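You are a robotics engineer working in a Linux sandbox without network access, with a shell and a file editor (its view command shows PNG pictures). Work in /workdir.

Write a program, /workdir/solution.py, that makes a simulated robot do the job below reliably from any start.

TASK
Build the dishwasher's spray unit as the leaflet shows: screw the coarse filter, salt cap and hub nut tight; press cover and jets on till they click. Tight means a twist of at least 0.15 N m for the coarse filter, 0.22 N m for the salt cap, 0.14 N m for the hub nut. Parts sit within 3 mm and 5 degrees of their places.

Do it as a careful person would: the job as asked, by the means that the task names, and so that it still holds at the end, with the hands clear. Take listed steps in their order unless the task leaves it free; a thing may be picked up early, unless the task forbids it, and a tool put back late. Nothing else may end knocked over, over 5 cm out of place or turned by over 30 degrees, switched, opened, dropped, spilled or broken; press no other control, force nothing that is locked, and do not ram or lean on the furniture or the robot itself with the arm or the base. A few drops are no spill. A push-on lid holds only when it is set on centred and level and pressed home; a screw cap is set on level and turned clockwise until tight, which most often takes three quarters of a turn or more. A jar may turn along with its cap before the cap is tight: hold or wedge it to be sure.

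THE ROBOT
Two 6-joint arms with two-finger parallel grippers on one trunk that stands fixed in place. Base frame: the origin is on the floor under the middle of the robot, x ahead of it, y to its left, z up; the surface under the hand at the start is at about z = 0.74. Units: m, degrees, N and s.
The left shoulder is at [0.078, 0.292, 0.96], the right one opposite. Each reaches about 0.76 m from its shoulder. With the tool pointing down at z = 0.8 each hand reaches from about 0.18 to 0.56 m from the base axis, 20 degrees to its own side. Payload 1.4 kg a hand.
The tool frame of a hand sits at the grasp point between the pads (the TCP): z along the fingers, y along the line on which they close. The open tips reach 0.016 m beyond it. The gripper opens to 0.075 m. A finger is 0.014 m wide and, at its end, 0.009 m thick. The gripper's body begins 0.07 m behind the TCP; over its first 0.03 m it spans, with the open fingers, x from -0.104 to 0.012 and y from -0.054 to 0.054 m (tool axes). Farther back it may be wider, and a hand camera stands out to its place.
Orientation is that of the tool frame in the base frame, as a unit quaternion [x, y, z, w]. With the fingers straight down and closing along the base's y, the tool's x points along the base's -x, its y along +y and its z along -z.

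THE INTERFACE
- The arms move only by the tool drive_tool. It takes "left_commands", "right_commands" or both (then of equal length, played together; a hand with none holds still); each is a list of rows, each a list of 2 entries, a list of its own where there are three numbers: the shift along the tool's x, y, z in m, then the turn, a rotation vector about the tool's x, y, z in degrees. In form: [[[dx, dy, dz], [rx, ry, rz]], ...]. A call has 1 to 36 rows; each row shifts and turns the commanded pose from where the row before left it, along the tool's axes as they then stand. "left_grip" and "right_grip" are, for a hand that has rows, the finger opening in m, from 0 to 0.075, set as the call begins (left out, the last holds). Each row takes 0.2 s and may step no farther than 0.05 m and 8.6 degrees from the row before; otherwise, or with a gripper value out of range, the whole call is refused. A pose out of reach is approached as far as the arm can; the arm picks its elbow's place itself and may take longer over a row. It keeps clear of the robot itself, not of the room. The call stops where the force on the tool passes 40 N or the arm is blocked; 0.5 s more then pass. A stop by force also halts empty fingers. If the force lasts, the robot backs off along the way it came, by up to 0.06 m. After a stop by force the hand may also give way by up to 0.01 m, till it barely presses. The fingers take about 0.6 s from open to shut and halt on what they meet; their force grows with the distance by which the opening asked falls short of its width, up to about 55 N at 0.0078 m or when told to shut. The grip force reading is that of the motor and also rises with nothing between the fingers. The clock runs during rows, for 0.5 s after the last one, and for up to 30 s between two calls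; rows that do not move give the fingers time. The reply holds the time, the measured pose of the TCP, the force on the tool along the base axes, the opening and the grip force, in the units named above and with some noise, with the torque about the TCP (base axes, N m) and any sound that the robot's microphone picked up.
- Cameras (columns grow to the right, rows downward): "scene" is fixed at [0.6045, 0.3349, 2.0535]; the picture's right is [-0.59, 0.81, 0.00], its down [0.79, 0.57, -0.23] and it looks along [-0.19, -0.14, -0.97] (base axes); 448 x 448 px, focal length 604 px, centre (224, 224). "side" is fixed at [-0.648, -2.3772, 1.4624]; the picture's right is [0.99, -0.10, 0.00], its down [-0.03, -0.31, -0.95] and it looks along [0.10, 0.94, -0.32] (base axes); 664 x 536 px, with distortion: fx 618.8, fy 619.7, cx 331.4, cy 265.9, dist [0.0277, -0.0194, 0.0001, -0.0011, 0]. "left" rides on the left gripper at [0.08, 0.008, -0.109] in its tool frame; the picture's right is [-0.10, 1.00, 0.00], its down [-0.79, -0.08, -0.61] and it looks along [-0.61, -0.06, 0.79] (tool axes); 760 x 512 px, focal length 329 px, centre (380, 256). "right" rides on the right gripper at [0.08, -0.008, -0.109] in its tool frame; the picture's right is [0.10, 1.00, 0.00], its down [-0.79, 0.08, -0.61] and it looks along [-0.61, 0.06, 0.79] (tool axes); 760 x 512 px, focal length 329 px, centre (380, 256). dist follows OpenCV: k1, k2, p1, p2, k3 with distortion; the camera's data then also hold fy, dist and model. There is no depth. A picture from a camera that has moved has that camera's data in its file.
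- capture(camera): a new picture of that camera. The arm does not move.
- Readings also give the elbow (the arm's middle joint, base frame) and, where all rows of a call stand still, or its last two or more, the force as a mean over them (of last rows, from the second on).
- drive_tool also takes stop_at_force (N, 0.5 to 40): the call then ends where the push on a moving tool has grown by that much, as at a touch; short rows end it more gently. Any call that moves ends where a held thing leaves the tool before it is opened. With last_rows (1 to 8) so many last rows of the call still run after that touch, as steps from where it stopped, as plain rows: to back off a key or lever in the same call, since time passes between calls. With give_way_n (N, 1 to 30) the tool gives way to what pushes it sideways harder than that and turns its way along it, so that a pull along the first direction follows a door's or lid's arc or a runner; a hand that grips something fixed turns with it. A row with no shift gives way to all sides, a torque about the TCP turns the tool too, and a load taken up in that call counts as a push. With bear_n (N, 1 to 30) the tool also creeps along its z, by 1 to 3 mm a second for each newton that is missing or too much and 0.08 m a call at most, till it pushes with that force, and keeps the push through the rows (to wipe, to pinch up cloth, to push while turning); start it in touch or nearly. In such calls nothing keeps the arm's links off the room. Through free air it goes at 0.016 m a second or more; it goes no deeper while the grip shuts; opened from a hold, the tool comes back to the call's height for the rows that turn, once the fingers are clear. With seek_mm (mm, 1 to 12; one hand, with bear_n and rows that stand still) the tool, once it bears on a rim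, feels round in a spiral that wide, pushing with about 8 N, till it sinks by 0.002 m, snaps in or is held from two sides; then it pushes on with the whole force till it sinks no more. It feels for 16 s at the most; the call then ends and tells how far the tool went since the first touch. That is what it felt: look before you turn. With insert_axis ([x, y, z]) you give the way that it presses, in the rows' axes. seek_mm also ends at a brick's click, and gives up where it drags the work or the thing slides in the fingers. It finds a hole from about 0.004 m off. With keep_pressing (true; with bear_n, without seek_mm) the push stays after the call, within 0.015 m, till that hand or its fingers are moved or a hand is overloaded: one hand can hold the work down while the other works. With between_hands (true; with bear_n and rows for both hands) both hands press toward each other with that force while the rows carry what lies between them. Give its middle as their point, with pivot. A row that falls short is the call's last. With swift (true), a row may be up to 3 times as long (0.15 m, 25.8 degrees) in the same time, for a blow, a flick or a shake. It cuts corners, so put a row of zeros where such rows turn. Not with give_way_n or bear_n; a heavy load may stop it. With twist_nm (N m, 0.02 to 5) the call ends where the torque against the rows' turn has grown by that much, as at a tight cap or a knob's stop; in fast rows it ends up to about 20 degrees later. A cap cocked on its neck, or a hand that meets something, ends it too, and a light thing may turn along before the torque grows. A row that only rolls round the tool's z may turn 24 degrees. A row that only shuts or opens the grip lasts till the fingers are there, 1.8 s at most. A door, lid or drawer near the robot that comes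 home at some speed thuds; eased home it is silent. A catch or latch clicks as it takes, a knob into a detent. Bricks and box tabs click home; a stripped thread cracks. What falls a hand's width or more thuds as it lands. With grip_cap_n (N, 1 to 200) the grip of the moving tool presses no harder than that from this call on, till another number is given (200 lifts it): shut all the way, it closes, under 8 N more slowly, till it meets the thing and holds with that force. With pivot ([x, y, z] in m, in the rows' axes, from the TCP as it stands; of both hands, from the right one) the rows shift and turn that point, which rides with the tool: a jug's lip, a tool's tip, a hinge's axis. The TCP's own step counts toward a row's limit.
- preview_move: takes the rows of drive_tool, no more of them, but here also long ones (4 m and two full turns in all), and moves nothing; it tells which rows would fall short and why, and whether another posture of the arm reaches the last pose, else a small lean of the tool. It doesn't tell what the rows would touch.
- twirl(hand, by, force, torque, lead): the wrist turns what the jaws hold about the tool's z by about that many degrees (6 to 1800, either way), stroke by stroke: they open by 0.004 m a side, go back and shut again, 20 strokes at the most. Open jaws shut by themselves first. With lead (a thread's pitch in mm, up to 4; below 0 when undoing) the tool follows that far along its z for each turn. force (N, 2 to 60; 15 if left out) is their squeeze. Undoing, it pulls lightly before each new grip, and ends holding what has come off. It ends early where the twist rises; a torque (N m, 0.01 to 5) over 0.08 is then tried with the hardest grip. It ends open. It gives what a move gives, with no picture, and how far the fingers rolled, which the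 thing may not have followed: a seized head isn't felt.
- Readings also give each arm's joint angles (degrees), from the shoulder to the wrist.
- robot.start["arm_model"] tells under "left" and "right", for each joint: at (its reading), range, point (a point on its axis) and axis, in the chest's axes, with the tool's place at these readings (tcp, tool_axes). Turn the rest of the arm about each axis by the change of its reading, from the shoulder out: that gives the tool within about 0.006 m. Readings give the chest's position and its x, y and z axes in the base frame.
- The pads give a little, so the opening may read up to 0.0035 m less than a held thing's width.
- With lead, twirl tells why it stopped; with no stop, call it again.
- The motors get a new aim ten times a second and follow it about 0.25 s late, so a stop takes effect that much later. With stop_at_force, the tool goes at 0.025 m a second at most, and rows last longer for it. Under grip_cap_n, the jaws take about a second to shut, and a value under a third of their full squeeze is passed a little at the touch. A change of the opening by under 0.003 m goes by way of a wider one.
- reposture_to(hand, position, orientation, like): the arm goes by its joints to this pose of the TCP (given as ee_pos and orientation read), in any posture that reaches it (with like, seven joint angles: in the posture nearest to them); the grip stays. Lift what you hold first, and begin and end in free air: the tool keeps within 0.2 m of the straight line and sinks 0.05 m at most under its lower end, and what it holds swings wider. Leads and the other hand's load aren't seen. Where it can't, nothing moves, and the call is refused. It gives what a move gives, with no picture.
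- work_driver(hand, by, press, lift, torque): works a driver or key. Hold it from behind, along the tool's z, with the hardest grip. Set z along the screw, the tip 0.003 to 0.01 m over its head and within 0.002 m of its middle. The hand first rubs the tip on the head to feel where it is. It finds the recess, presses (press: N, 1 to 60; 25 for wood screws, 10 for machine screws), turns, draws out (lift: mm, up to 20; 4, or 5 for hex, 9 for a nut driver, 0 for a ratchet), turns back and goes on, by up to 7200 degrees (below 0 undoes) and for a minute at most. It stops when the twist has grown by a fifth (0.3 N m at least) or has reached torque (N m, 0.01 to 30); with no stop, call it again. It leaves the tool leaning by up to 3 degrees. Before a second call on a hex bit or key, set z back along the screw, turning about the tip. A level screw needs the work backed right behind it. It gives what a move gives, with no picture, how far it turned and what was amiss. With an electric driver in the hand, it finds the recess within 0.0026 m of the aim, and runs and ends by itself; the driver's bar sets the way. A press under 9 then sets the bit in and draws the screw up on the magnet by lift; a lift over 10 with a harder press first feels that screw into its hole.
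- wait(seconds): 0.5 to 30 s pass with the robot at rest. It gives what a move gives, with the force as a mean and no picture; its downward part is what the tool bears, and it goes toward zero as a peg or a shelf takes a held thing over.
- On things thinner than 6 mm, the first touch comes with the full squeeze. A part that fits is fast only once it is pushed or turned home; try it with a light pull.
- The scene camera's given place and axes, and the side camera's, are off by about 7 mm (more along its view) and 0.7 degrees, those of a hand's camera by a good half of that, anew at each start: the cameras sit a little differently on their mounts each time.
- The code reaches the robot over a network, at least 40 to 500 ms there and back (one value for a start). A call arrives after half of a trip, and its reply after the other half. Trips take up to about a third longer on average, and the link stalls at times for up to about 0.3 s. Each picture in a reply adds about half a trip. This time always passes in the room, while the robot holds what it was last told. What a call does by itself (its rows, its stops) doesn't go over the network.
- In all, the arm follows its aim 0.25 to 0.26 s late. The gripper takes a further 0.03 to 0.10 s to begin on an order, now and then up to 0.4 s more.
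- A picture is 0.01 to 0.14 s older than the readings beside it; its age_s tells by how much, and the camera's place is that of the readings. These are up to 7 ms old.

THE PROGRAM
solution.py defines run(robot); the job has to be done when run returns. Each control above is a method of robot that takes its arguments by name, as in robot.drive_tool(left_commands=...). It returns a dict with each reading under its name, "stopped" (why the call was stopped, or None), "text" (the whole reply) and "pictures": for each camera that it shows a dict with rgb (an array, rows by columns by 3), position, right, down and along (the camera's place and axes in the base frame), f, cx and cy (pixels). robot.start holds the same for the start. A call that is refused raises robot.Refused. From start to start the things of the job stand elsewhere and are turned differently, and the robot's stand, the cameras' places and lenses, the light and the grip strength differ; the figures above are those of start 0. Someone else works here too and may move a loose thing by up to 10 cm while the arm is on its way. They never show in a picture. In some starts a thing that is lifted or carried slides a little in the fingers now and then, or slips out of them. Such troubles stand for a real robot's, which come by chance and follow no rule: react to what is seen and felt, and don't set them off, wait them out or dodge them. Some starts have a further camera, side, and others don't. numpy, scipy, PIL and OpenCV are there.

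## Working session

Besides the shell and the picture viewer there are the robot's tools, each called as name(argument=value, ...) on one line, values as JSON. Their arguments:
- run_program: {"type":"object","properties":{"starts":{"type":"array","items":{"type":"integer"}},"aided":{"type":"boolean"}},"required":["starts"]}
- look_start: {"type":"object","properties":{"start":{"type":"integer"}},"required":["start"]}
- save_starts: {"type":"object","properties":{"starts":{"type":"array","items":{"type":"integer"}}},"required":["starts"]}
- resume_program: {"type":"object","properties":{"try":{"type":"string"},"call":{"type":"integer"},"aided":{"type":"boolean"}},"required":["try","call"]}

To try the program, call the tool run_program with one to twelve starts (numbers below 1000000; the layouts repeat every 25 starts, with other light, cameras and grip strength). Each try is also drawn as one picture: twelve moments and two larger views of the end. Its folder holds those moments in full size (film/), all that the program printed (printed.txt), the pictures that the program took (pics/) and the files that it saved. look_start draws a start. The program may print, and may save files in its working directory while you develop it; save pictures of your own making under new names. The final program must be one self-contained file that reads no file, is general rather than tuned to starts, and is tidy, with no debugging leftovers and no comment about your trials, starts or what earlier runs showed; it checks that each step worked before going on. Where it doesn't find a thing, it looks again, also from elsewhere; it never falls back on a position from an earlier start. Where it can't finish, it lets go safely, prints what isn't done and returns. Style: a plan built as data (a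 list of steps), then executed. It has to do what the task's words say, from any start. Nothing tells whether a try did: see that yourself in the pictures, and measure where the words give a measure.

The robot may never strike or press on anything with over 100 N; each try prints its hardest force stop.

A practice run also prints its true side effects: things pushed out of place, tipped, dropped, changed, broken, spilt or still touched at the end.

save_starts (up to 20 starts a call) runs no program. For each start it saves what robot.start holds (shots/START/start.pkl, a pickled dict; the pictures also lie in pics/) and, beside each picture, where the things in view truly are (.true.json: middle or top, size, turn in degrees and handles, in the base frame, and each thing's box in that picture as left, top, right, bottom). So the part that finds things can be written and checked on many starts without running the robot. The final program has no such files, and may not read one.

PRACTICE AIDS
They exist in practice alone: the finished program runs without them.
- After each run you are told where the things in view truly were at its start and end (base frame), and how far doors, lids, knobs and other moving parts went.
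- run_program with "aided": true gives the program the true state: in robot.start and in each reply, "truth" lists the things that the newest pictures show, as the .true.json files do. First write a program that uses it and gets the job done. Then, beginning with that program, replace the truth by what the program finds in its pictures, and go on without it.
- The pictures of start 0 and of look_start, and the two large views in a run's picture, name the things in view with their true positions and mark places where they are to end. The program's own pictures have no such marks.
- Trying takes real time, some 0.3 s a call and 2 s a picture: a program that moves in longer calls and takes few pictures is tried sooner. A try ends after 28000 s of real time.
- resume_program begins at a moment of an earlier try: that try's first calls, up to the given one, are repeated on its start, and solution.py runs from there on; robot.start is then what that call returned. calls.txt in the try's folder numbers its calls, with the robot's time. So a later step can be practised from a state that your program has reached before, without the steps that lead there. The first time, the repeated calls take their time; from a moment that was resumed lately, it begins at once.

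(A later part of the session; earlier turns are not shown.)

```bash
cd /workdir && ls -la . src tmp runs | head -120 && wc -l src/*.py *.py
```

```text
.:
total 116
drwxr-xr-x  8 agent agent 4096 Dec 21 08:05 .
drwxr-xr-x 22 root  root  4096 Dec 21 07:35 ..
-rw-r--r--  1 agent agent 4343 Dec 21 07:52 ba0.py
-rw-r--r--  1 agent agent 9783 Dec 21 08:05 ba1.py
-rw-r--r--  1 agent agent 1791 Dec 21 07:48 base.py
-rw-r--r--  1 agent agent 1890 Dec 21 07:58 cal0.py
-rw-r--r--  1 agent agent 1209 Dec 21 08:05 dev.py
-rw-r--r--  1 agent agent 1093 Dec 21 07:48 exp1.py
-rw-r--r--  1 agent agent  597 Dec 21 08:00 exp2.py
-rw-r--r--  1 agent agent 1486 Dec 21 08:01 grip0.py
-rw-r--r--  1 agent agent 4734 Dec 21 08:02 grip1.py
-rw-r--r--  1 agent agent 1809 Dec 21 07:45 kin.py
-rw-r--r--  1 agent agent  841 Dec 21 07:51 ov.py
drwxr-xr-x  2 agent agent 4096 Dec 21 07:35 pics
drwxr-xr-x  7 agent agent 4096 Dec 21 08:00 runs
-rw-r--r--  1 agent agent 5036 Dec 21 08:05 shape_old.py
drwxr-xr-x 42 agent agent 4096 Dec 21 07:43 shots
-rw-r--r--  1 agent agent 4197 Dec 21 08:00 solution.py
drwxr-xr-x  2 agent agent 4096 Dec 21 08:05 src
drwxr-xr-x  3 agent agent 4096 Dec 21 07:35 start0
-rw-r--r--  1 agent agent  705 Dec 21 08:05 t_tub.py
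drwxr-xr-x  2 agent agent 4096 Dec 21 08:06 tmp
-rw-r--r--  1 agent agent  244 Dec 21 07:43 truth.py

runs:
total 28
drwxr-xr-x 7 agent agent 4096 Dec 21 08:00 .
drwxr-xr-x 8 agent agent 4096 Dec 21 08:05 ..
drwxr-xr-x 3 agent agent 4096 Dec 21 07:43 003_start22
drwxr-xr-x 4 agent agent 4096 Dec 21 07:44 004_start0
drwxr-xr-x 4 agent agent 4096 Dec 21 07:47 005_start0
drwxr-xr-x 4 agent agent 4096 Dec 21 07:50 006_start0
drwxr-xr-x 4 agent agent 4096 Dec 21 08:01 007_start0

src:
total 36
drwxr-xr-x 2 agent agent  4096 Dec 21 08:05 .
drwxr-xr-x 8 agent agent  4096 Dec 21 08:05 ..
-rw-r--r-- 1 agent agent  1666 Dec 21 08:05 geom.py
-rw-r--r-- 1 agent agent  2571 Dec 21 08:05 models.py
-rw-r--r-- 1 agent agent  5663 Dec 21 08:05 shape.py
-rw-r--r-- 1 agent agent 10524 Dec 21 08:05 vision.py

tmp:
total 34936
drwxr-xr-x 2 agent agent    4096 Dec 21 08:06 .
drwxr-xr-x 8 agent agent    4096 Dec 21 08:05 ..
-rw-r--r-- 1 agent agent 2251050 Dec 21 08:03 a.png
-rw-r--r-- 1 agent agent 1765625 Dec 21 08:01 b.png
-rw-r--r-- 1 agent agent    6624 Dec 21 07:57 ba1.pkl
-rw-r--r-- 1 agent agent 1457378 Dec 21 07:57 ba_0.png
-rw-r--r-- 1 agent agent 1410290 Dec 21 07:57 ba_1.png
-rw-r--r-- 1 agent agent 1516180 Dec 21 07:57 ba_10.png
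-rw-r--r-- 1 agent agent 1482576 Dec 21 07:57 ba_11.png
-rw-r--r-- 1 agent agent 1156307 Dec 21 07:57 ba_12.png
-rw-r--r-- 1 agent agent 1370879 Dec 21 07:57 ba_13.png
-rw-r--r-- 1 agent agent 1420978 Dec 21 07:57 ba_14.png
-rw-r--r-- 1 agent agent 1455325 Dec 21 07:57 ba_15.png
-rw-r--r-- 1 agent agent 1338018 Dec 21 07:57 ba_16.png
-rw-r--r-- 1 agent agent 1199876 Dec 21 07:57 ba_17.png
-rw-r--r-- 1 agent agent 1447578 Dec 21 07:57 ba_18.png
-rw-r--r-- 1 agent agent 1433741 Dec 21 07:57 ba_19.png
-rw-r--r-- 1 agent agent 1304219 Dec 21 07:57 ba_2.png
-rw-r--r-- 1 agent agent 1356153 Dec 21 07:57 ba_3.png
-rw-r--r-- 1 agent agent 1422035 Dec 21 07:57 ba_4.png
-rw-r--r-- 1 agent agent 1396463 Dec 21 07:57 ba_5.png
-rw-r--r-- 1 agent agent 1413588 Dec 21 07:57 ba_6.png
-rw-r--r-- 1 agent agent 1513284 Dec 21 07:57 ba_7.png
-rw-r--r-- 1 agent agent 1407119 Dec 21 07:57 ba_8.png
-rw-r--r-- 1 agent agent 1423304 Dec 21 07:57 ba_9.png
-rw-r--r-- 1 agent agent    2910 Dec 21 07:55 cams0.pkl
-rw-r--r-- 1 agent agent 3717590 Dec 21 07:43 scenes.png
-rw-r--r-- 1 agent agent   40978 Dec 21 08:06 tubs.pkl
   70 src/geom.py
   50 src/models.py
   99 src/shape.py
  183 src/vision.py
   42 ba0.py
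  139 ba1.py
   37 base.py
   35 cal0.py
   15 dev.py
   20 exp1.py
   13 exp2.py
   16 grip0.py
   66 grip1.py
   40 kin.py
   18 ov.py
   84 shape_old.py
   90 solution.py
   14 t_tub.py
    7 truth.py
 1038 total
```

```bash
cd /workdir && cat src/geom.py src/shape.py src/models.py
```

```text
from dataclasses import dataclass, field

import cv2
import numpy as np
from scipy.spatial.transform import Rotation

# ---------------------------------------------------------------- poses (4 x 4 matrices)

X, Y, Z = np.eye(3)


def unit(v):
    return v / (np.linalg.norm(v, axis=-1, keepdims=True) + 1e-12)


def skew(v):
    return np.array([[0, -v[2], v[1]], [v[2], 0, -v[0]], [-v[1], v[0], 0]])


def rot(vector):
    """The rotation matrix of a rotation vector in radians."""
    angle = np.linalg.norm(vector)
    if angle < 1e-12:
        return np.eye(3)
    k = skew(np.asarray(vector) / angle)
    return np.eye(3) + np.sin(angle) * k + (1 - np.cos(angle)) * k @ k


def turn(axis, degrees):
    return rot(np.asarray(axis) * np.radians(degrees))


def rotvec(matrix):
    return Rotation.from_matrix(matrix).as_rotvec()


def pose(position=(0, 0, 0), rotation=np.eye(3)):
    T = np.eye(4)
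    T[:3, :3], T[:3, 3] = rotation, position
    return T


def inverse(T):
    return pose(-T[:3, :3].T @ T[:3, 3], T[:3, :3].T)


def apply(T, points):
    return np.asarray(points) @ T[:3, :3].T + T[:3, 3]


def nudged(T, step):
    """T shifted by step[:3] and turned about its own origin by step[3:], along the outer axes."""
    return pose(T[:3, 3] + step[:3], rot(step[3:]) @ T[:3, :3])


def difference(A, B):
    """The step that nudges B into A."""
    return np.r_[A[:3, 3] - B[:3, 3], rotvec(A[:3, :3] @ B[:3, :3].T)]


def shifted(T, shift):
    return pose(T[:3, 3] + shift, T[:3, :3])


def heading(T):
    return np.degrees(np.arctan2(T[1, 0], T[0, 0]))


def wrap(degrees, period=360.0):
    return (degrees + period / 2) % period - period / 2


# ---------------------------------------------------------------- shapes of things

# A cue weighs lightness, red against green and yellow against blue so that a thing stands out from its ground.
ANY, LIGHT, DARK, GREY = (0, 0, 0), (1, 0, 0), (-1, 0, 0), (0, -0.5, -2)


class Shape:
    """A thing as a camera sees it: points along its edges, and solids that hide what lies behind.

    An edge point has a tangent, the normals of its two faces, the radius of its rounding and a cue. It
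    counts where it is part of the outline or, if it is a crease, wherever one of its faces is seen.
    """

    def __init__(self):
        self.edges = np.zeros((0, 17))
        self.tubes, self.boxes = [], []

    def edge(self, points, tangent, one, other, bevel=0.0, cue=ANY, crease=False):
        rows = np.zeros((len(points), 17))
        rows[:, 0:3] = points - bevel * (np.asarray(one) + other)
        rows[:, 3:6], rows[:, 6:9], rows[:, 9:12], rows[:, 12:] = tangent, one, other, (bevel, crease, *cue)
        self.edges = np.vstack([self.edges, rows])

    def circle(self, centre, radius, face=1, hole=False, count=48, **look):
        """The upper (face 1) or lower (face -1) rim of an upright cylinder or hole."""
        angles = (np.arange(count) + 0.5) * 2 * np.pi / count
        out = np.c_[np.cos(angles), np.sin(angles), np.zeros(count)]
        self.edge(centre + radius * out, np.cross(Z, out), face * Z, -out if hole else out, **look)

    def line(self, start, end, one, other, count=20, **look):
        start, end = np.array(start), np.array(end)
        self.edge(start + np.linspace(0.06, 0.94, count)[:, None] * (end - start), unit(end - start), one, other, **look)

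    def cylinder(self, radius, low, high, xy=(0, 0), bore=0.0, bevel=0.0005, cue=ANY, count=48, foot=True):
        self.circle((*xy, high), radius, count=count, bevel=bevel, cue=cue)
        if foot:
            self.circle((*xy, low), radius, face=-1, count=count, bevel=bevel, cue=cue)
        heights = np.linspace(low, high, 3 + min(10, int(count * (high - low) / (6 * radius))))[1:-1]
        for side in (1, -1):
            self.edge([(*xy, z) for z in heights], side * Z, np.zeros(3), np.zeros(3), bevel=radius, cue=cue)
        self.tubes.append((*xy, bore, radius, low, high))
        return self

    def block(self, low, high, count=10, **look):
        corners = np.array([low, high])
        for a, b, c in ((0, 1, 2), (1, 2, 0), (2, 0, 1)):
            for i, j in ((0, 0), (0, 1), (1, 0), (1, 1)):
                ends = corners.copy()
                ends[:, b], ends[:, c] = corners[i, b], corners[j, c]
                self.line(*ends, (2 * i - 1) * np.eye(3)[b], (2 * j - 1) * np.eye(3)[c],
                          count=int(count * np.ptp(ends[:, a]) / np.ptp(corners, axis=0).max() + 0.5), **look)
        self.boxes.append(corners)

    def outline(self, eye):
        """The edge points as they lie for an eye there, the way out of the thing at each, and which of them show."""
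        core, tangent, one, other = np.hsplit(self.edges[:, :12], 4)
        bevel = self.edges[:, 12:13]
        ray = core - eye
        across = ray - np.sum(ray * tangent, 1, keepdims=True) * tangent
        out = unit(np.cross(tangent, ray))
        flank = ~one.any(1)
        fronts = (np.sum(one * ray, 1) < 0).astype(int) + (np.sum(other * ray, 1) < 0)
        creased = (fronts == 2) & (self.edges[:, 13] > 0)
        out *= np.where(flank | (np.sum(out * np.where(creased[:, None], other, one + other), 1) > 0), 1, -1)[:, None]
        sine = np.clip(bevel / np.linalg.norm(across, axis=1, keepdims=True), 0, 0.99)
        lean = np.where(creased[:, None], unit(one + other), out * np.sqrt(1 - sine ** 2) - unit(across) * sine)
        return core + bevel * lean, out, flank | (fronts == 1) | creased

    def hides(self, eye, points, margin=0.0):
        """Which of the points the thing's solids hide from the eye."""
        ray = points - eye
        ray = np.where(np.abs(ray) < 1e-9, 1e-9, ray)
        hidden = np.zeros(len(points), bool)
        for low, high in self.boxes:
            a, b = (low - margin - eye) / ray, (high + margin - eye) / ray
            hidden |= np.maximum(np.minimum(a, b).max(1), 0) < np.minimum(np.maximum(a, b).min(1), 1)
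        for x, y, bore, radius, low, high in self.tubes:
            a, b = (low - margin - eye[2]) / ray[:, 2], (high + margin - eye[2]) / ray[:, 2]
            enter, leave = np.maximum(np.minimum(a, b), 0), np.minimum(np.maximum(a, b), 1)
            offset, flat = eye[:2] - (x, y), ray[:, :2]
            nearest = np.clip(-(flat @ offset) / np.sum(flat * flat, 1), enter, leave)
            near, first, last = (np.linalg.norm(offset + t[:, None] * flat, axis=1) for t in (nearest, enter, leave))
            hidden |= (enter < leave) & (near < radius + margin) & (np.maximum(first, last) > bore - margin)
        return hidden

    def distance(self, points):
        """How far each point lies outside the thing's solids."""
        nearest = np.full(points.shape[:-1], np.inf)
        for low, high in self.boxes:
            beyond = np.maximum(low - points, points - high)
            nearest = np.minimum(nearest, np.linalg.norm(np.maximum(beyond, 0), axis=-1) + np.minimum(beyond.max(-1), 0))
        for x, y, _, radius, low, high in self.tubes:
            side = np.hypot(points[..., 0] - x, points[..., 1] - y) - radius
            end = np.maximum(low - points[..., 2], points[..., 2] - high)
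            outside = np.hypot(np.maximum(side, 0), np.maximum(end, 0))
            nearest = np.minimum(nearest, outside + np.minimum(np.maximum(side, end), 0))
        return nearest


# The tub's frame stands on the bench under the post, with y toward the sump. Each part's frame is under its middle.
BENCH = 0.74
NECK, SUMP, DRAIN = (0, -0.078), (0, 0.095), (-0.036, 0.040)
FLOOR, DECK, RIM, NECK_TOP, SHOULDER, POST_TOP = 0.056, 0.075, 0.0815, 0.0935, 0.098, 0.132
PEGS = (0.130, 0.072)


def tub_shape():
    shape, side, near, step, far = Shape(), 0.075, -0.110, -0.050, 0.150
    for s in (1, -1):
        shape.line((s * side, near, DECK), (s * side, step - 0.003, DECK), Z, s * X, 12, cue=DARK)
        shape.line((s * side, step, RIM), (s * side, far, RIM), Z, s * X, 36, cue=DARK, bevel=0.0027)
        shape.line((s * side, near, 0.015), (s * side, near, DECK), -Y, s * X, 6, cue=DARK)
        shape.boxes.append(np.sort([(s * 0.0735, step, 0), (s * 0.067, far - 0.0015, RIM - 0.0015)], axis=0))
    shape.line((-side, near, DECK), (side, near, DECK), Z, -Y, 28, cue=DARK)
    shape.line((-side, far, RIM), (side, far, RIM), Z, Y, 28, cue=DARK, bevel=0.0027)
    shape.boxes += [np.array(box) for box in (
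        ((-side, near, 0), (side, step, DECK)), ((-side, step, 0), (side, far, FLOOR)),
        ((-0.0735, step, 0), (0.0735, step + 0.008, RIM - 0.0015)),
        ((-0.0735, far - 0.008, 0), (0.0735, far - 0.0015, RIM - 0.0015)))]
    shape.cylinder(0.0201, DECK, NECK_TOP, NECK, bevel=0.0017, cue=LIGHT, foot=False)
    shape.circle((*NECK, NECK_TOP), 0.016, hole=True, crease=True, cue=LIGHT)
    shape.cylinder(0.014, FLOOR, SHOULDER, bevel=0.0015, cue=LIGHT, foot=False, count=32)
    shape.cylinder(0.009, SHOULDER - 0.003, POST_TOP, bevel=0.0007, cue=LIGHT, foot=False, count=32)
    shape.circle((*SUMP, FLOOR), 0.0284, hole=True, crease=True, cue=LIGHT)
    shape.circle((*DRAIN, FLOOR), 0.0095, hole=True, crease=True, cue=LIGHT, count=24)
    return shape


# One finger's outline as its own camera sees it, in the tool's frame with the fingers shut.
FINGER = np.array([(-44.0, 1.65, -28), (-7.8, -0.2, 15), (4.7, 0.1, 16.3), (5.6, 2.6, 16), (5.7, 7.3, -11.3), (6.4, 22.8, -50)]) / 1000


def finger_corners(width, side):
    return (FINGER + (0, width / 2, 0)) * (1, side, 1)


def fingers_shape(width):
    shape = Shape()
    for side in (1, -1):
        corners = finger_corners(width, side)
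        for start, end, count in zip(corners, corners[1:], (13, 4, 1, 8, 12)):
            points = start + np.arange(1, count + 1)[:, None] / (count + 2 if count > 12 else count + 1) * (end - start)
            shape.edge(points, side * unit(end - start), np.zeros(3), np.zeros(3), cue=DARK)
    return shape


TUB = tub_shape()
```

```bash
cd /workdir && cat src/vision.py dev.py truth.py t_tub.py
```

```text
# ---------------------------------------------------------------- pictures

OPPONENT = np.float32([(1 / 3, 1 / 3, 1 / 3), (1, -1, 0), (0.5, 0.5, -1)])


def spread(shift, degrees):
    """A covariance for a pose: shift in mm and turn in degrees, each as one number or one for each axis."""
    return np.diag(np.r_[np.ones(3) * shift / 1000, np.radians(np.ones(3) * degrees)] ** 2 + 1e-12)


def reframed(covariance, rotation):
    both = np.kron(np.eye(2), rotation)
    return both @ covariance @ both.T


def sample(image, pixels):
    flat = pixels.astype(np.float32).reshape(len(pixels), -1, 2)
    return cv2.remap(image, flat, None, cv2.INTER_LINEAR, borderMode=cv2.BORDER_REPLICATE).reshape(pixels.shape[:-1] + image.shape[2:])


def contrast(step, cue):
    """How well colour steps (inside minus outside) agree with the cues; with no cue, any step counts."""
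    return np.where(cue.any(-1), np.sum(step * cue, -1), np.linalg.norm(step * (1, 1.3, 1.3), axis=-1))


@dataclass
class Fit:
    pose: np.ndarray
    information: np.ndarray = None
    share: float = 0.0
    count: int = 0

    def good(self, share=0.6, count=12):
        return self.share >= share and self.count >= count


class Picture:
    """A hand camera's picture, with the pose of that camera and the pixels that the hand leaves free."""

    def __init__(self, shot, camera, mount, width, balance):
        self.f, self.centre = shot["f"], np.array([shot["cx"], shot["cy"]]) - 0.5
        self.rgb = shot["rgb"].astype(np.float32) * np.float32(balance)
        self.colour = self.rgb @ OPPONENT.T
        self.camera = mount
        hand = np.zeros(self.rgb.shape[:2], np.uint8)
        for side in (1, -1):
            beyond = np.array([(0.006, 0.026, -0.060), (0.006, 0.026, -0.085), (-0.06, 0.002, -0.085), (-0.06, 0.002, -0.04)])
            corners = np.vstack([finger_corners(width, side), (beyond + (0, width / 2, 0)) * (1, side, 1)])
            cv2.fillPoly(hand, [np.int32(self.project(corners) + 0.5)], 1)
        rail = self.project([(0.006, -0.07, -0.058), (0.006, 0.07, -0.058), (0.006, 0.07, -0.1), (0.006, -0.07, -0.1)])
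        cv2.fillPoly(hand, [np.int32(rail)], 1)
        self.free = cv2.dilate(hand, np.ones((7, 7), np.uint8)) == 0
        self.free[:2] = self.free[430:] = self.free[:, :2] = self.free[:, -2:] = False
        self.camera = camera

    def project(self, points):
        local = apply(inverse(self.camera), points)
        return local[..., :2] / np.maximum(local[..., 2:], 0.005) * self.f + self.centre

    def shows(self, pixels):
        whole = np.clip(pixels + 0.5, 0, np.array(self.free.shape[::-1]) - 1).astype(int)
        return self.free[whole[..., 1], whole[..., 0]]

    def on_plane(self, pixels, height):
        rays = np.c_[(np.atleast_2d(pixels) - self.centre) / self.f, np.ones(len(np.atleast_2d(pixels)))] @ self.camera[:3, :3].T
        return self.camera[:3, 3] + rays * (height - self.camera[2, 3]) / np.minimum(rays[:, 2:], -1e-3)

    def edges(self, shape, at, others=(), masked=True):
        """The shape's edge points that should show: their indices, places, pixels and outward normals in the picture."""
        eye = apply(inverse(at), self.camera[:3, 3])
        local, out, seen = shape.outline(eye)
        seen &= ~shape.hides(eye, local + 0.0008 * out + 0.002 * unit(eye - local))
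        points = apply(at, local)
        pixels = self.project(points)
        if masked:
            seen &= self.shows(pixels)
        for other, there in others:
            back = inverse(there)
            seen[seen] = ~other.hides(apply(back, self.camera[:3, 3]), apply(back, points[seen]), 0.001)
        index = np.flatnonzero(seen)
        along = unit(self.project(apply(at, local[index] + 1e-4 * shape.edges[index, 3:6])) - pixels[index])
        normals = along[:, ::-1] * (-1, 1)
        outward = self.project(apply(at, local[index] + 1e-4 * out[index])) - pixels[index]
        return index, points[index], pixels[index], normals * np.sign(np.sum(normals * outward, 1, keepdims=True))

    def probe(self, pixels, normals, offsets):
        """The colours across each edge point at these offsets, averaged a little along the edge."""
        along = normals[:, ::-1] * (-1, 1)
        line = pixels[:, None] + offsets[:, None] * normals[:, None]
        return sum(sample(self.colour, line + step * along[:, None]) for step in (-1.2, 0, 1.2)) / 3

    def sweep(self, shape, at, reach, others=(), masked=True):
        """Slides the shape's outline over the picture, up to reach pixels: the best score and its shift."""
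        index, _, pixels, normals = self.edges(shape, at, others, masked)
        if len(index) < 8:
            return 0.0, np.zeros(2)
        keep = slice(None, None, 1 + len(index) // 110)
        pixels, normals, cues = pixels[keep], normals[keep], shape.edges[index[keep], 14:]
        steps = np.linspace(-reach, reach, 2 * min(15, int(reach / 1.5 + 0.99)) + 1)
        shifts = np.stack(np.meshgrid(steps, steps), -1).reshape(-1, 2)
        gap = max(1.8, reach / 15)
        moved = pixels[:, None] + shifts
        step = sample(self.colour, moved - gap * normals[:, None]) - sample(self.colour, moved + gap * normals[:, None])
        strength = np.maximum(contrast(step, cues[:, None]), 0)
        score = np.mean(strength / (strength + 25) * (self.shows(moved) if masked else 1), 0)
        best = np.argmax(score * (1 - 0.1 * np.sum(shifts ** 2, 1) / max(reach, 1) ** 2))
        return score[best], shifts[best]

    def fit(self, shape, start, covariance, others=(), reach=0.0, masked=True, guess=None):
        """The pose near start (known to within covariance) at which the shape's edges lie on the picture's."""
        at, stiffness, bias = start if guess is None else guess, np.linalg.inv(covariance), 0.0
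        prior = np.block([[stiffness, np.zeros((6, 1))], [np.zeros((1, 6)), 1 / 0.25 ** 2]])
        shift = self.sweep(shape, at, reach, others, masked)[1] if reach else np.zeros(2)
        for span in (7, 5, 4, 3, 2.5, 2, 2) if reach else (4, 3, 2.5, 2, 2):
            index, points, pixels, normals = self.edges(shape, at, others, masked)
            if len(index) < 6:
                return Fit(start)
            offsets = np.arange(-span - 1.5, span + 1.6, 0.5)
            colours = self.probe(pixels + shift, normals, offsets)
            strength = contrast(colours[:, :-4] - colours[:, 4:], shape.edges[index, None, 14:])
            before, middle, after = strength[:, :-2], strength[:, 1:-1], strength[:, 2:]
            peaks = np.where((middle >= before) & (middle > after), np.maximum(middle, 0), 0)
            best = np.arange(len(index)), np.argmax(np.sqrt(peaks) * np.exp(-(offsets[3:-3] / span) ** 2), 1)
            fine = 0.25 * (before[best] - after[best]) / (before[best] - 2 * middle[best] + after[best] - 1e-6)
            gaps = offsets[3:-3][best[1]] + np.clip(fine, -0.25, 0.25) + normals @ shift - bias
            clear = np.clip((peaks[best] - 4) / 16, 0, 1)

            local = apply(inverse(self.camera), points)
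            slope = np.c_[normals, -np.sum(normals * local[:, :2], 1) / local[:, 2]] * self.f / local[:, 2:] @ self.camera[:3, :3].T
            jacobian = np.c_[slope, np.cross(points - at[:3, 3], slope), np.ones(len(index))]
            misses, error = gaps - normals @ shift, np.r_[difference(at, start), bias]
            for _ in range(3):
                weights = clear / (1 + (misses / (0.35 * span)) ** 2) ** 2 / 0.7 ** 2
                normal = jacobian.T @ (weights[:, None] * jacobian)
                step = np.linalg.solve(normal + prior, jacobian.T @ (weights * gaps) - prior @ error)
                misses = gaps - jacobian @ step
            at, bias, shift = nudged(at, step[:6]), bias + step[6], np.zeros(2)
        hits = (np.abs(misses) < 1.0) & (clear > 0.15)
        information = normal[:6, :6] - np.outer(normal[:6, 6], normal[:6, 6]) / (normal[6, 6] + prior[6, 6])
        return Fit(at, information, hits.mean(), int(hits.sum()))

    def plan(self, image, frame, height, low, high, cell):
        """An image of this picture as seen from straight above on a level plane, and where it is valid."""
        xs, ys = (np.arange(a, b, cell) for a, b in zip(low, high))
        grid = np.stack([*np.meshgrid(xs, ys, indexing="ij"), np.full((len(xs), len(ys)), height)], -1)
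        points = apply(frame, grid)
        pixels = self.project(points)
        steep = unit(self.camera[:3, 3] - points)[..., 2] > 0.45
        return sample(image, pixels), self.shows(pixels) & steep, points


def ring_mean(image, valid, inner, outer, cell):
    """The mean of a plan view over a ring around each cell, and the share of that ring that is valid."""
    size = int(outer / cell + 1)
    radius = np.hypot(*np.mgrid[-size:size + 1, -size:size + 1]) * cell
    kernel = np.float32(np.clip((outer - radius) / cell + 0.5, 0, 1) * (np.clip((radius - inner) / cell + 0.5, 0, 1) if inner else 1))
    total, share = (cv2.filter2D(np.float32(a), -1, kernel / kernel.sum(), borderType=cv2.BORDER_CONSTANT) for a in (image * valid, valid))
    return total / np.maximum(share, 0.05), share


def peaks_of(score, least, apart, most):
    """The cells of the highest peaks of a score, apart cells from each other."""
    score, found = score.copy(), []
    while len(found) < most and score.max() > least:
        i, j = np.unravel_index(np.argmax(score), score.shape)
        found.append((i, j))
        score[max(0, i - apart):i + apart + 1, max(0, j - apart):j + apart + 1] = least
    return found


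def find_tub(picture):
    """Looks for the salt neck, a light ring with dark inside and around it, and turns the tub's outline about it."""
    cell, fits = 0.002, []
    light, valid, points = picture.plan(np.log(picture.colour[..., 0] + 10), pose(), BENCH + NECK_TOP, (0.1, -0.7), (0.8, 0.7), cell)
    (inside, _), (ring, seen), (around, _) = (ring_mean(light, valid, *band, cell) for band in ((0, 0.012), (0.016, 0.020), (0.025, 0.031)))
    for i, j in peaks_of((ring - np.maximum(inside, around)) * (seen > 0.6), 0.12, 10, 3):
        starts = [pose(points[i, j] - turn(Z, angle) @ (*NECK, NECK_TOP), turn(Z, angle)) for angle in range(-90, 90, 4)]
        start = max(starts, key=lambda at: picture.sweep(TUB, at, 6)[0])
        fit = picture.fit(TUB, start, spread(10, 3), reach=8)
        fits.append(picture.fit(TUB, start, spread(10, 3), reach=4, guess=fit.pose))
    return max(fits, key=lambda fit: fit.count * fit.share, default=Fit(pose()))
import pickle,sys,glob,time,os
for _m in ('geom','shape','models','vision'): exec(compile(open(f'/workdir/src/{_m}.py').read(),f'src/{_m}.py','exec'))
np.set_printoptions(precision=2,suppress=True,linewidth=200)
def read(pic): return pose(pic['position'],Rotation.from_matrix(np.array([pic['right'],pic['down'],pic['along']]).T).as_matrix())
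def MOUNT(h):
    s=1 if h=='left' else -1
    return pose((.08,s*.00786,-.109),Rotation.from_matrix([[-s*.0974,-.787,-.6092],[.99525,-s*.0772,-s*.0594],[0,-.6121,.7908]]).as_matrix())
def canvas(pic,z=1,gain=1): return cv2.resize(np.clip(pic.rgb[:,:,::-1]*gain,0,255).astype('uint8'),None,fx=z,fy=z,interpolation=cv2.INTER_CUBIC)
def draw(im,pic,shape,at,others=(),col=(0,255,0),z=1,masked=True):
    for u in pic.edges(shape,at,others,masked)[2]: cv2.circle(im,np.int32(((u+.5)*z-.5)*16),12,col,-1,cv2.LINE_AA,4)
def montage(ims,cols,name='tmp/a.png'):
    h=max(i.shape[0] for i in ims); w=max(i.shape[1] for i in ims)
    ims=[cv2.copyMakeBorder(i,0,h-i.shape[0],0,w-i.shape[1],cv2.BORDER_CONSTANT) for i in ims]
    while len(ims)%cols: ims.append(ims[0]*0)
    cv2.imwrite('/workdir/'+name,np.vstack([np.hstack(ims[i:i+cols]) for i in range(0,len(ims),cols)]))
import json,glob,pickle,numpy as np
def things(s):
    out={}
    for f in glob.glob(f'shots/{s}/pics/*.true.json'):
        for t in json.load(open(f))['things']:
            out[(t['name'],tuple(t['centre']))]=t
    return list(out.values())
from dev import *
from truth import things
out={}
for s in range(40):
    st=pickle.load(open(f'shots/{s}/start.pkl','rb'))
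    for h in('left','right'):
        t0=time.time()
        M=MOUNT(h); p=Picture(st['pictures'][h],M,M,.075,(1,1,1))
        f=p.fit(fingers_shape(.075),pose(),spread(4,.3),reach=30,masked=False); M2=inverse(f.pose)@M
        p=Picture(st['pictures'][h],read(st['pictures'][h])@inverse(M)@M2,M2,.075,(1,1,1))
        g=find_tub(p)
        print(s,h,'fingers %.2f'%f.share,'tub %.2f %d'%(g.share,g.count),g.pose[:3,3]*1000,np.degrees(rotvec(g.pose[:3,:3])),'%.1fs'%(time.time()-t0))
        out[s,h]=(M2,p.camera,g.pose,g.share,g.count)
pickle.dump(out,open('tmp/tubs.pkl','wb'))
```

```bash
cd /workdir && cat kin.py base.py exp2.py cal0.py
```

```text
import numpy as np
from scipy.spatial.transform import Rotation as Rot
DOWN = np.array([[-1.,0,0],[0,1,0],[0,0,-1]])
def rotv(v):
    v=np.asarray(v,float); a=np.linalg.norm(v)
    if a<1e-12: return np.eye(3)
    k=v/a; K=np.array([[0,-k[2],k[1]],[k[2],0,-k[0]],[-k[1],k[0],0]])
    return np.eye(3)+np.sin(a)*K+(1-np.cos(a))*K@K
def logR(R): return Rot.from_matrix(R).as_rotvec()
def Rz(d): return rotv([0,0,np.radians(d)])
def Ry(d): return rotv([0,np.radians(d),0])
def Rx(d): return rotv([np.radians(d),0,0])
J=[0,1,3,4,5,6]
class Kin:
    def __init__(s,start,h):
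        m=start['arm_model'][h]; c=np.array(start['chest position'])
        s.at=np.array(m['at'])[J]; s.rng=np.array(m['range'])[J]
        s.pt=np.array(m['point'])[J]+c; s.ax=np.array(m['axis'])[J]; s.ax/=np.linalg.norm(s.ax,axis=1)[:,None]
        s.tcp=np.array(m['tcp'])+c; s.R=Rot.from_matrix(np.array(m['tool_axes']).T).as_matrix()
    def chain(s,q):
        R=np.eye(3); t=np.zeros(3); P=[];A=[]
        for i in range(6):
            p=R@s.pt[i]+t; a=R@s.ax[i]; P.append(p);A.append(a)
            Q=rotv(a*np.radians(q[i]-s.at[i])); R=Q@R; t=Q@(t-p)+p
        return R@s.tcp+t,R@s.R,np.array(P),np.array(A)
    def fk(s,q): return s.chain(q)[:2]
    def jac(s,q):
        p,R,P,A=s.chain(q)
        return np.vstack([np.cross(A,p-P).T,A.T])
    def ik(s,p,R,q=None,it=40):
        q=np.array(s.at if q is None else q,float)
        for _ in range(it):
            p0,R0,P,A=s.chain(q)
            e=np.r_[p-p0,0.2*logR(R@R0.T)]
            if np.linalg.norm(e)<1e-5: break
            Jm=np.vstack([np.cross(A,p0-P).T,0.2*A.T])
            d=np.degrees(np.linalg.solve(Jm.T@Jm+1e-5*np.eye(6),Jm.T@e))
            d*=min(1,20/np.abs(d).max())
            q=np.clip(q+d,s.rng[:,0],s.rng[:,1])
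        return q,np.linalg.norm(e)
import pickle
class Dev:
    def __init__(s,robot):
        s.robot=robot; s.r=robot.start; s.log=[]
        s.kin={h:Kin(robot.start,h) for h in('left','right')}
        s.cmd={h:s.pose(h) for h in('left','right')}
    def pose(s,h): return np.array(s.r[h+'_ee_pos']),Rot.from_quat(s.r[h+'_orientation']).as_matrix()
    def q(s,h): return np.array(s.r[h+'_joint angles'])[J]
    def rows(s,h,way,step=0.03,turn=8):
        p0,R0=s.cmd[h]; rows=[]
        for p,R in way:
            rv=logR(R0.T@R)
            n=int(max(1,np.ceil(np.linalg.norm(p-p0)/step),np.ceil(np.degrees(np.linalg.norm(rv))/turn)))
            for i in range(n): rows.append([((R0@rotv(rv*i/n)).T@(p-p0)/n).tolist(),np.degrees(rv/n).tolist()])
            p0,R0=p,R
        return rows
    def go(s,h,way,step=0.03,**kw):
        rows=s.rows(h,way,step)
        for i in range(0,len(rows),36):
            s.r=r=s.robot.drive_tool(**{h+'_commands':rows[i:i+36]},**kw)
        s.cmd[h]=way[-1]
        s.log.append(dict(kind='move',h=h,cmd=s.cmd[h],r={k:v for k,v in r.items() if k!='pictures'}))
        return r
    def move(s,h,p,R,**kw):
        p=np.array(p,float)
        q,e=s.kin[h].ik(p,R,s.q(h))
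        if e>1e-3 or q[2]<20: print('unreachable',h,p,q); return None
        r=s.go(h,[(p,R)],**kw)
        p1,R1=s.pose(h)
        if np.linalg.norm(p1-p)>0.015 or r['stopped']: print(h,'to',p,'err',np.round((p1-p)*1000,1),r['stopped'])
        return r
    def snap(s,h):
        c=s.robot.capture(camera=h)
        s.log.append(dict(kind='pic',h=h,pic=c['pictures'][h],truth=c.get('truth'),r={k:v for k,v in s.r.items() if k!='pictures'}))
        return c['pictures'][h]
    def save(s): pickle.dump((s.robot.start,s.log),open('log.pkl','wb'))
def tilt(a,yaw=0,roll=0): return Rz(yaw)@Ry(-a)@Rx(roll)@DOWN
def run(robot):
    d=Dev(robot)
    d.move('right',[0.27,-0.25,1.0],DOWN)
    d.move('right',[0.33,-0.15,0.94],tilt(70,65))
    for yaw in (0,-50,-90,-125,50,75):
        d.move('left',[0.37,0.10,0.93],tilt(0,yaw),left_grip=0.075 if yaw in (0,-50,-90,50) else 0.0)
        d.go('left',[d.cmd['left']]*3)
        d.snap('right'); d.snap('left')
    for w in (0.0,0.016,0.03,0.05,0.075):
        d.move('left',[0.37,0.10,0.93],tilt(0,-20),left_grip=w)
        d.go('left',[d.cmd['left']]*3); print(w,d.r['left_width'],d.r['left_gripper_force'])
        d.snap('left'); d.snap('right')
    d.save()
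exec(open('src/geom.py').read())
import pickle
from kin import Kin,J
from scipy.optimize import least_squares
np.set_printoptions(precision=2,suppress=True,linewidth=200)
st,log=pickle.load(open('runs/006_start0/log.pkl','rb'))
P=[l for l in log if l['kind']=='pic']
G,C=pickle.load(open('tmp/ba1.pkl','rb'))
k=Kin(st,'left')
def read(i):
    pic=P[i]['pic']; return pose(pic['position'],Rotation.from_matrix(np.array([pic['right'],pic['down'],pic['along']]).T).as_matrix())
I=[i for i in C if i not in(9,10,12,13)]
Q={};Ms=[]
for i in I:
    r=P[i]['r']; T=pose(r['left_ee_pos'],Rotation.from_quat(r['left_orientation']).as_matrix())
    M=inverse(T)@read(i); Ms.append(M)
M0=pose(np.mean([m[:3,3] for m in Ms],0),Rotation.from_matrix([m[:3,:3] for m in Ms]).mean().as_matrix())
print(M0*1000); print(np.std([difference(m,M0) for m in Ms],0)*1000)
for i in I:
    T=read(i)@inverse(M0); q0=np.array(P[i]['r']['left_joint angles'])[J]; Q[i]=k.ik(T[:3,3],T[:3,:3],q0)[0]; print(i,Q[i],Q[i]-q0)
def grav(q):
    p,R,Pt,A=k.chain(q)
    ms=[(1,(Pt[1]+Pt[2])/2,1.4),(2,(Pt[2]+Pt[3])/2,1.0),(3,Pt[4],.45),(5,Pt[5]+R[:,2]*.03,.9)]
    return np.array([sum(A[j]@np.cross(c-Pt[j],[0,0,-9.81*m]) for l,c,m in ms if l>=j) for j in range(6)])
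def res(x,mode):
    out=[]
    for i in I:
        q=Q[i]+x[:6]+x[12:18]*grav(Q[i])*mode[0]+x[18:24]*(Q[i]-[0,40,90,60,90,0])/57*mode[1]
        p,R=k.fk(q); Cc=nudged(pose(),x[24:30]*np.r_[[.001]*3,[.0175]*3]*mode[2])@pose(p,R)@nudged(M0,x[6:12]*np.r_[[.001]*3,[.0175]*3])
        d=difference(C[i],Cc); out+=list(d[:3]*1000/.3)+list(np.degrees(d[3:])/.1)
    return np.r_[out,x/np.r_[[2]*6,[4]*3,[.5]*3,[.3,.3,.3,1,1,1],[1]*6,[2]*3,[.3]*3]]
for mode in[(0,0,0),(1,0,0),(1,1,0),(1,0,1),(1,1,1)]:
    s=least_squares(res,np.zeros(30),args=(mode,)); r=s.fun[:-30].reshape(-1,6)*[.3,.3,.3,.1,.1,.1]
    print(mode,r.std(0),s.x.reshape(5,6),sep='\n')
print(r)
```

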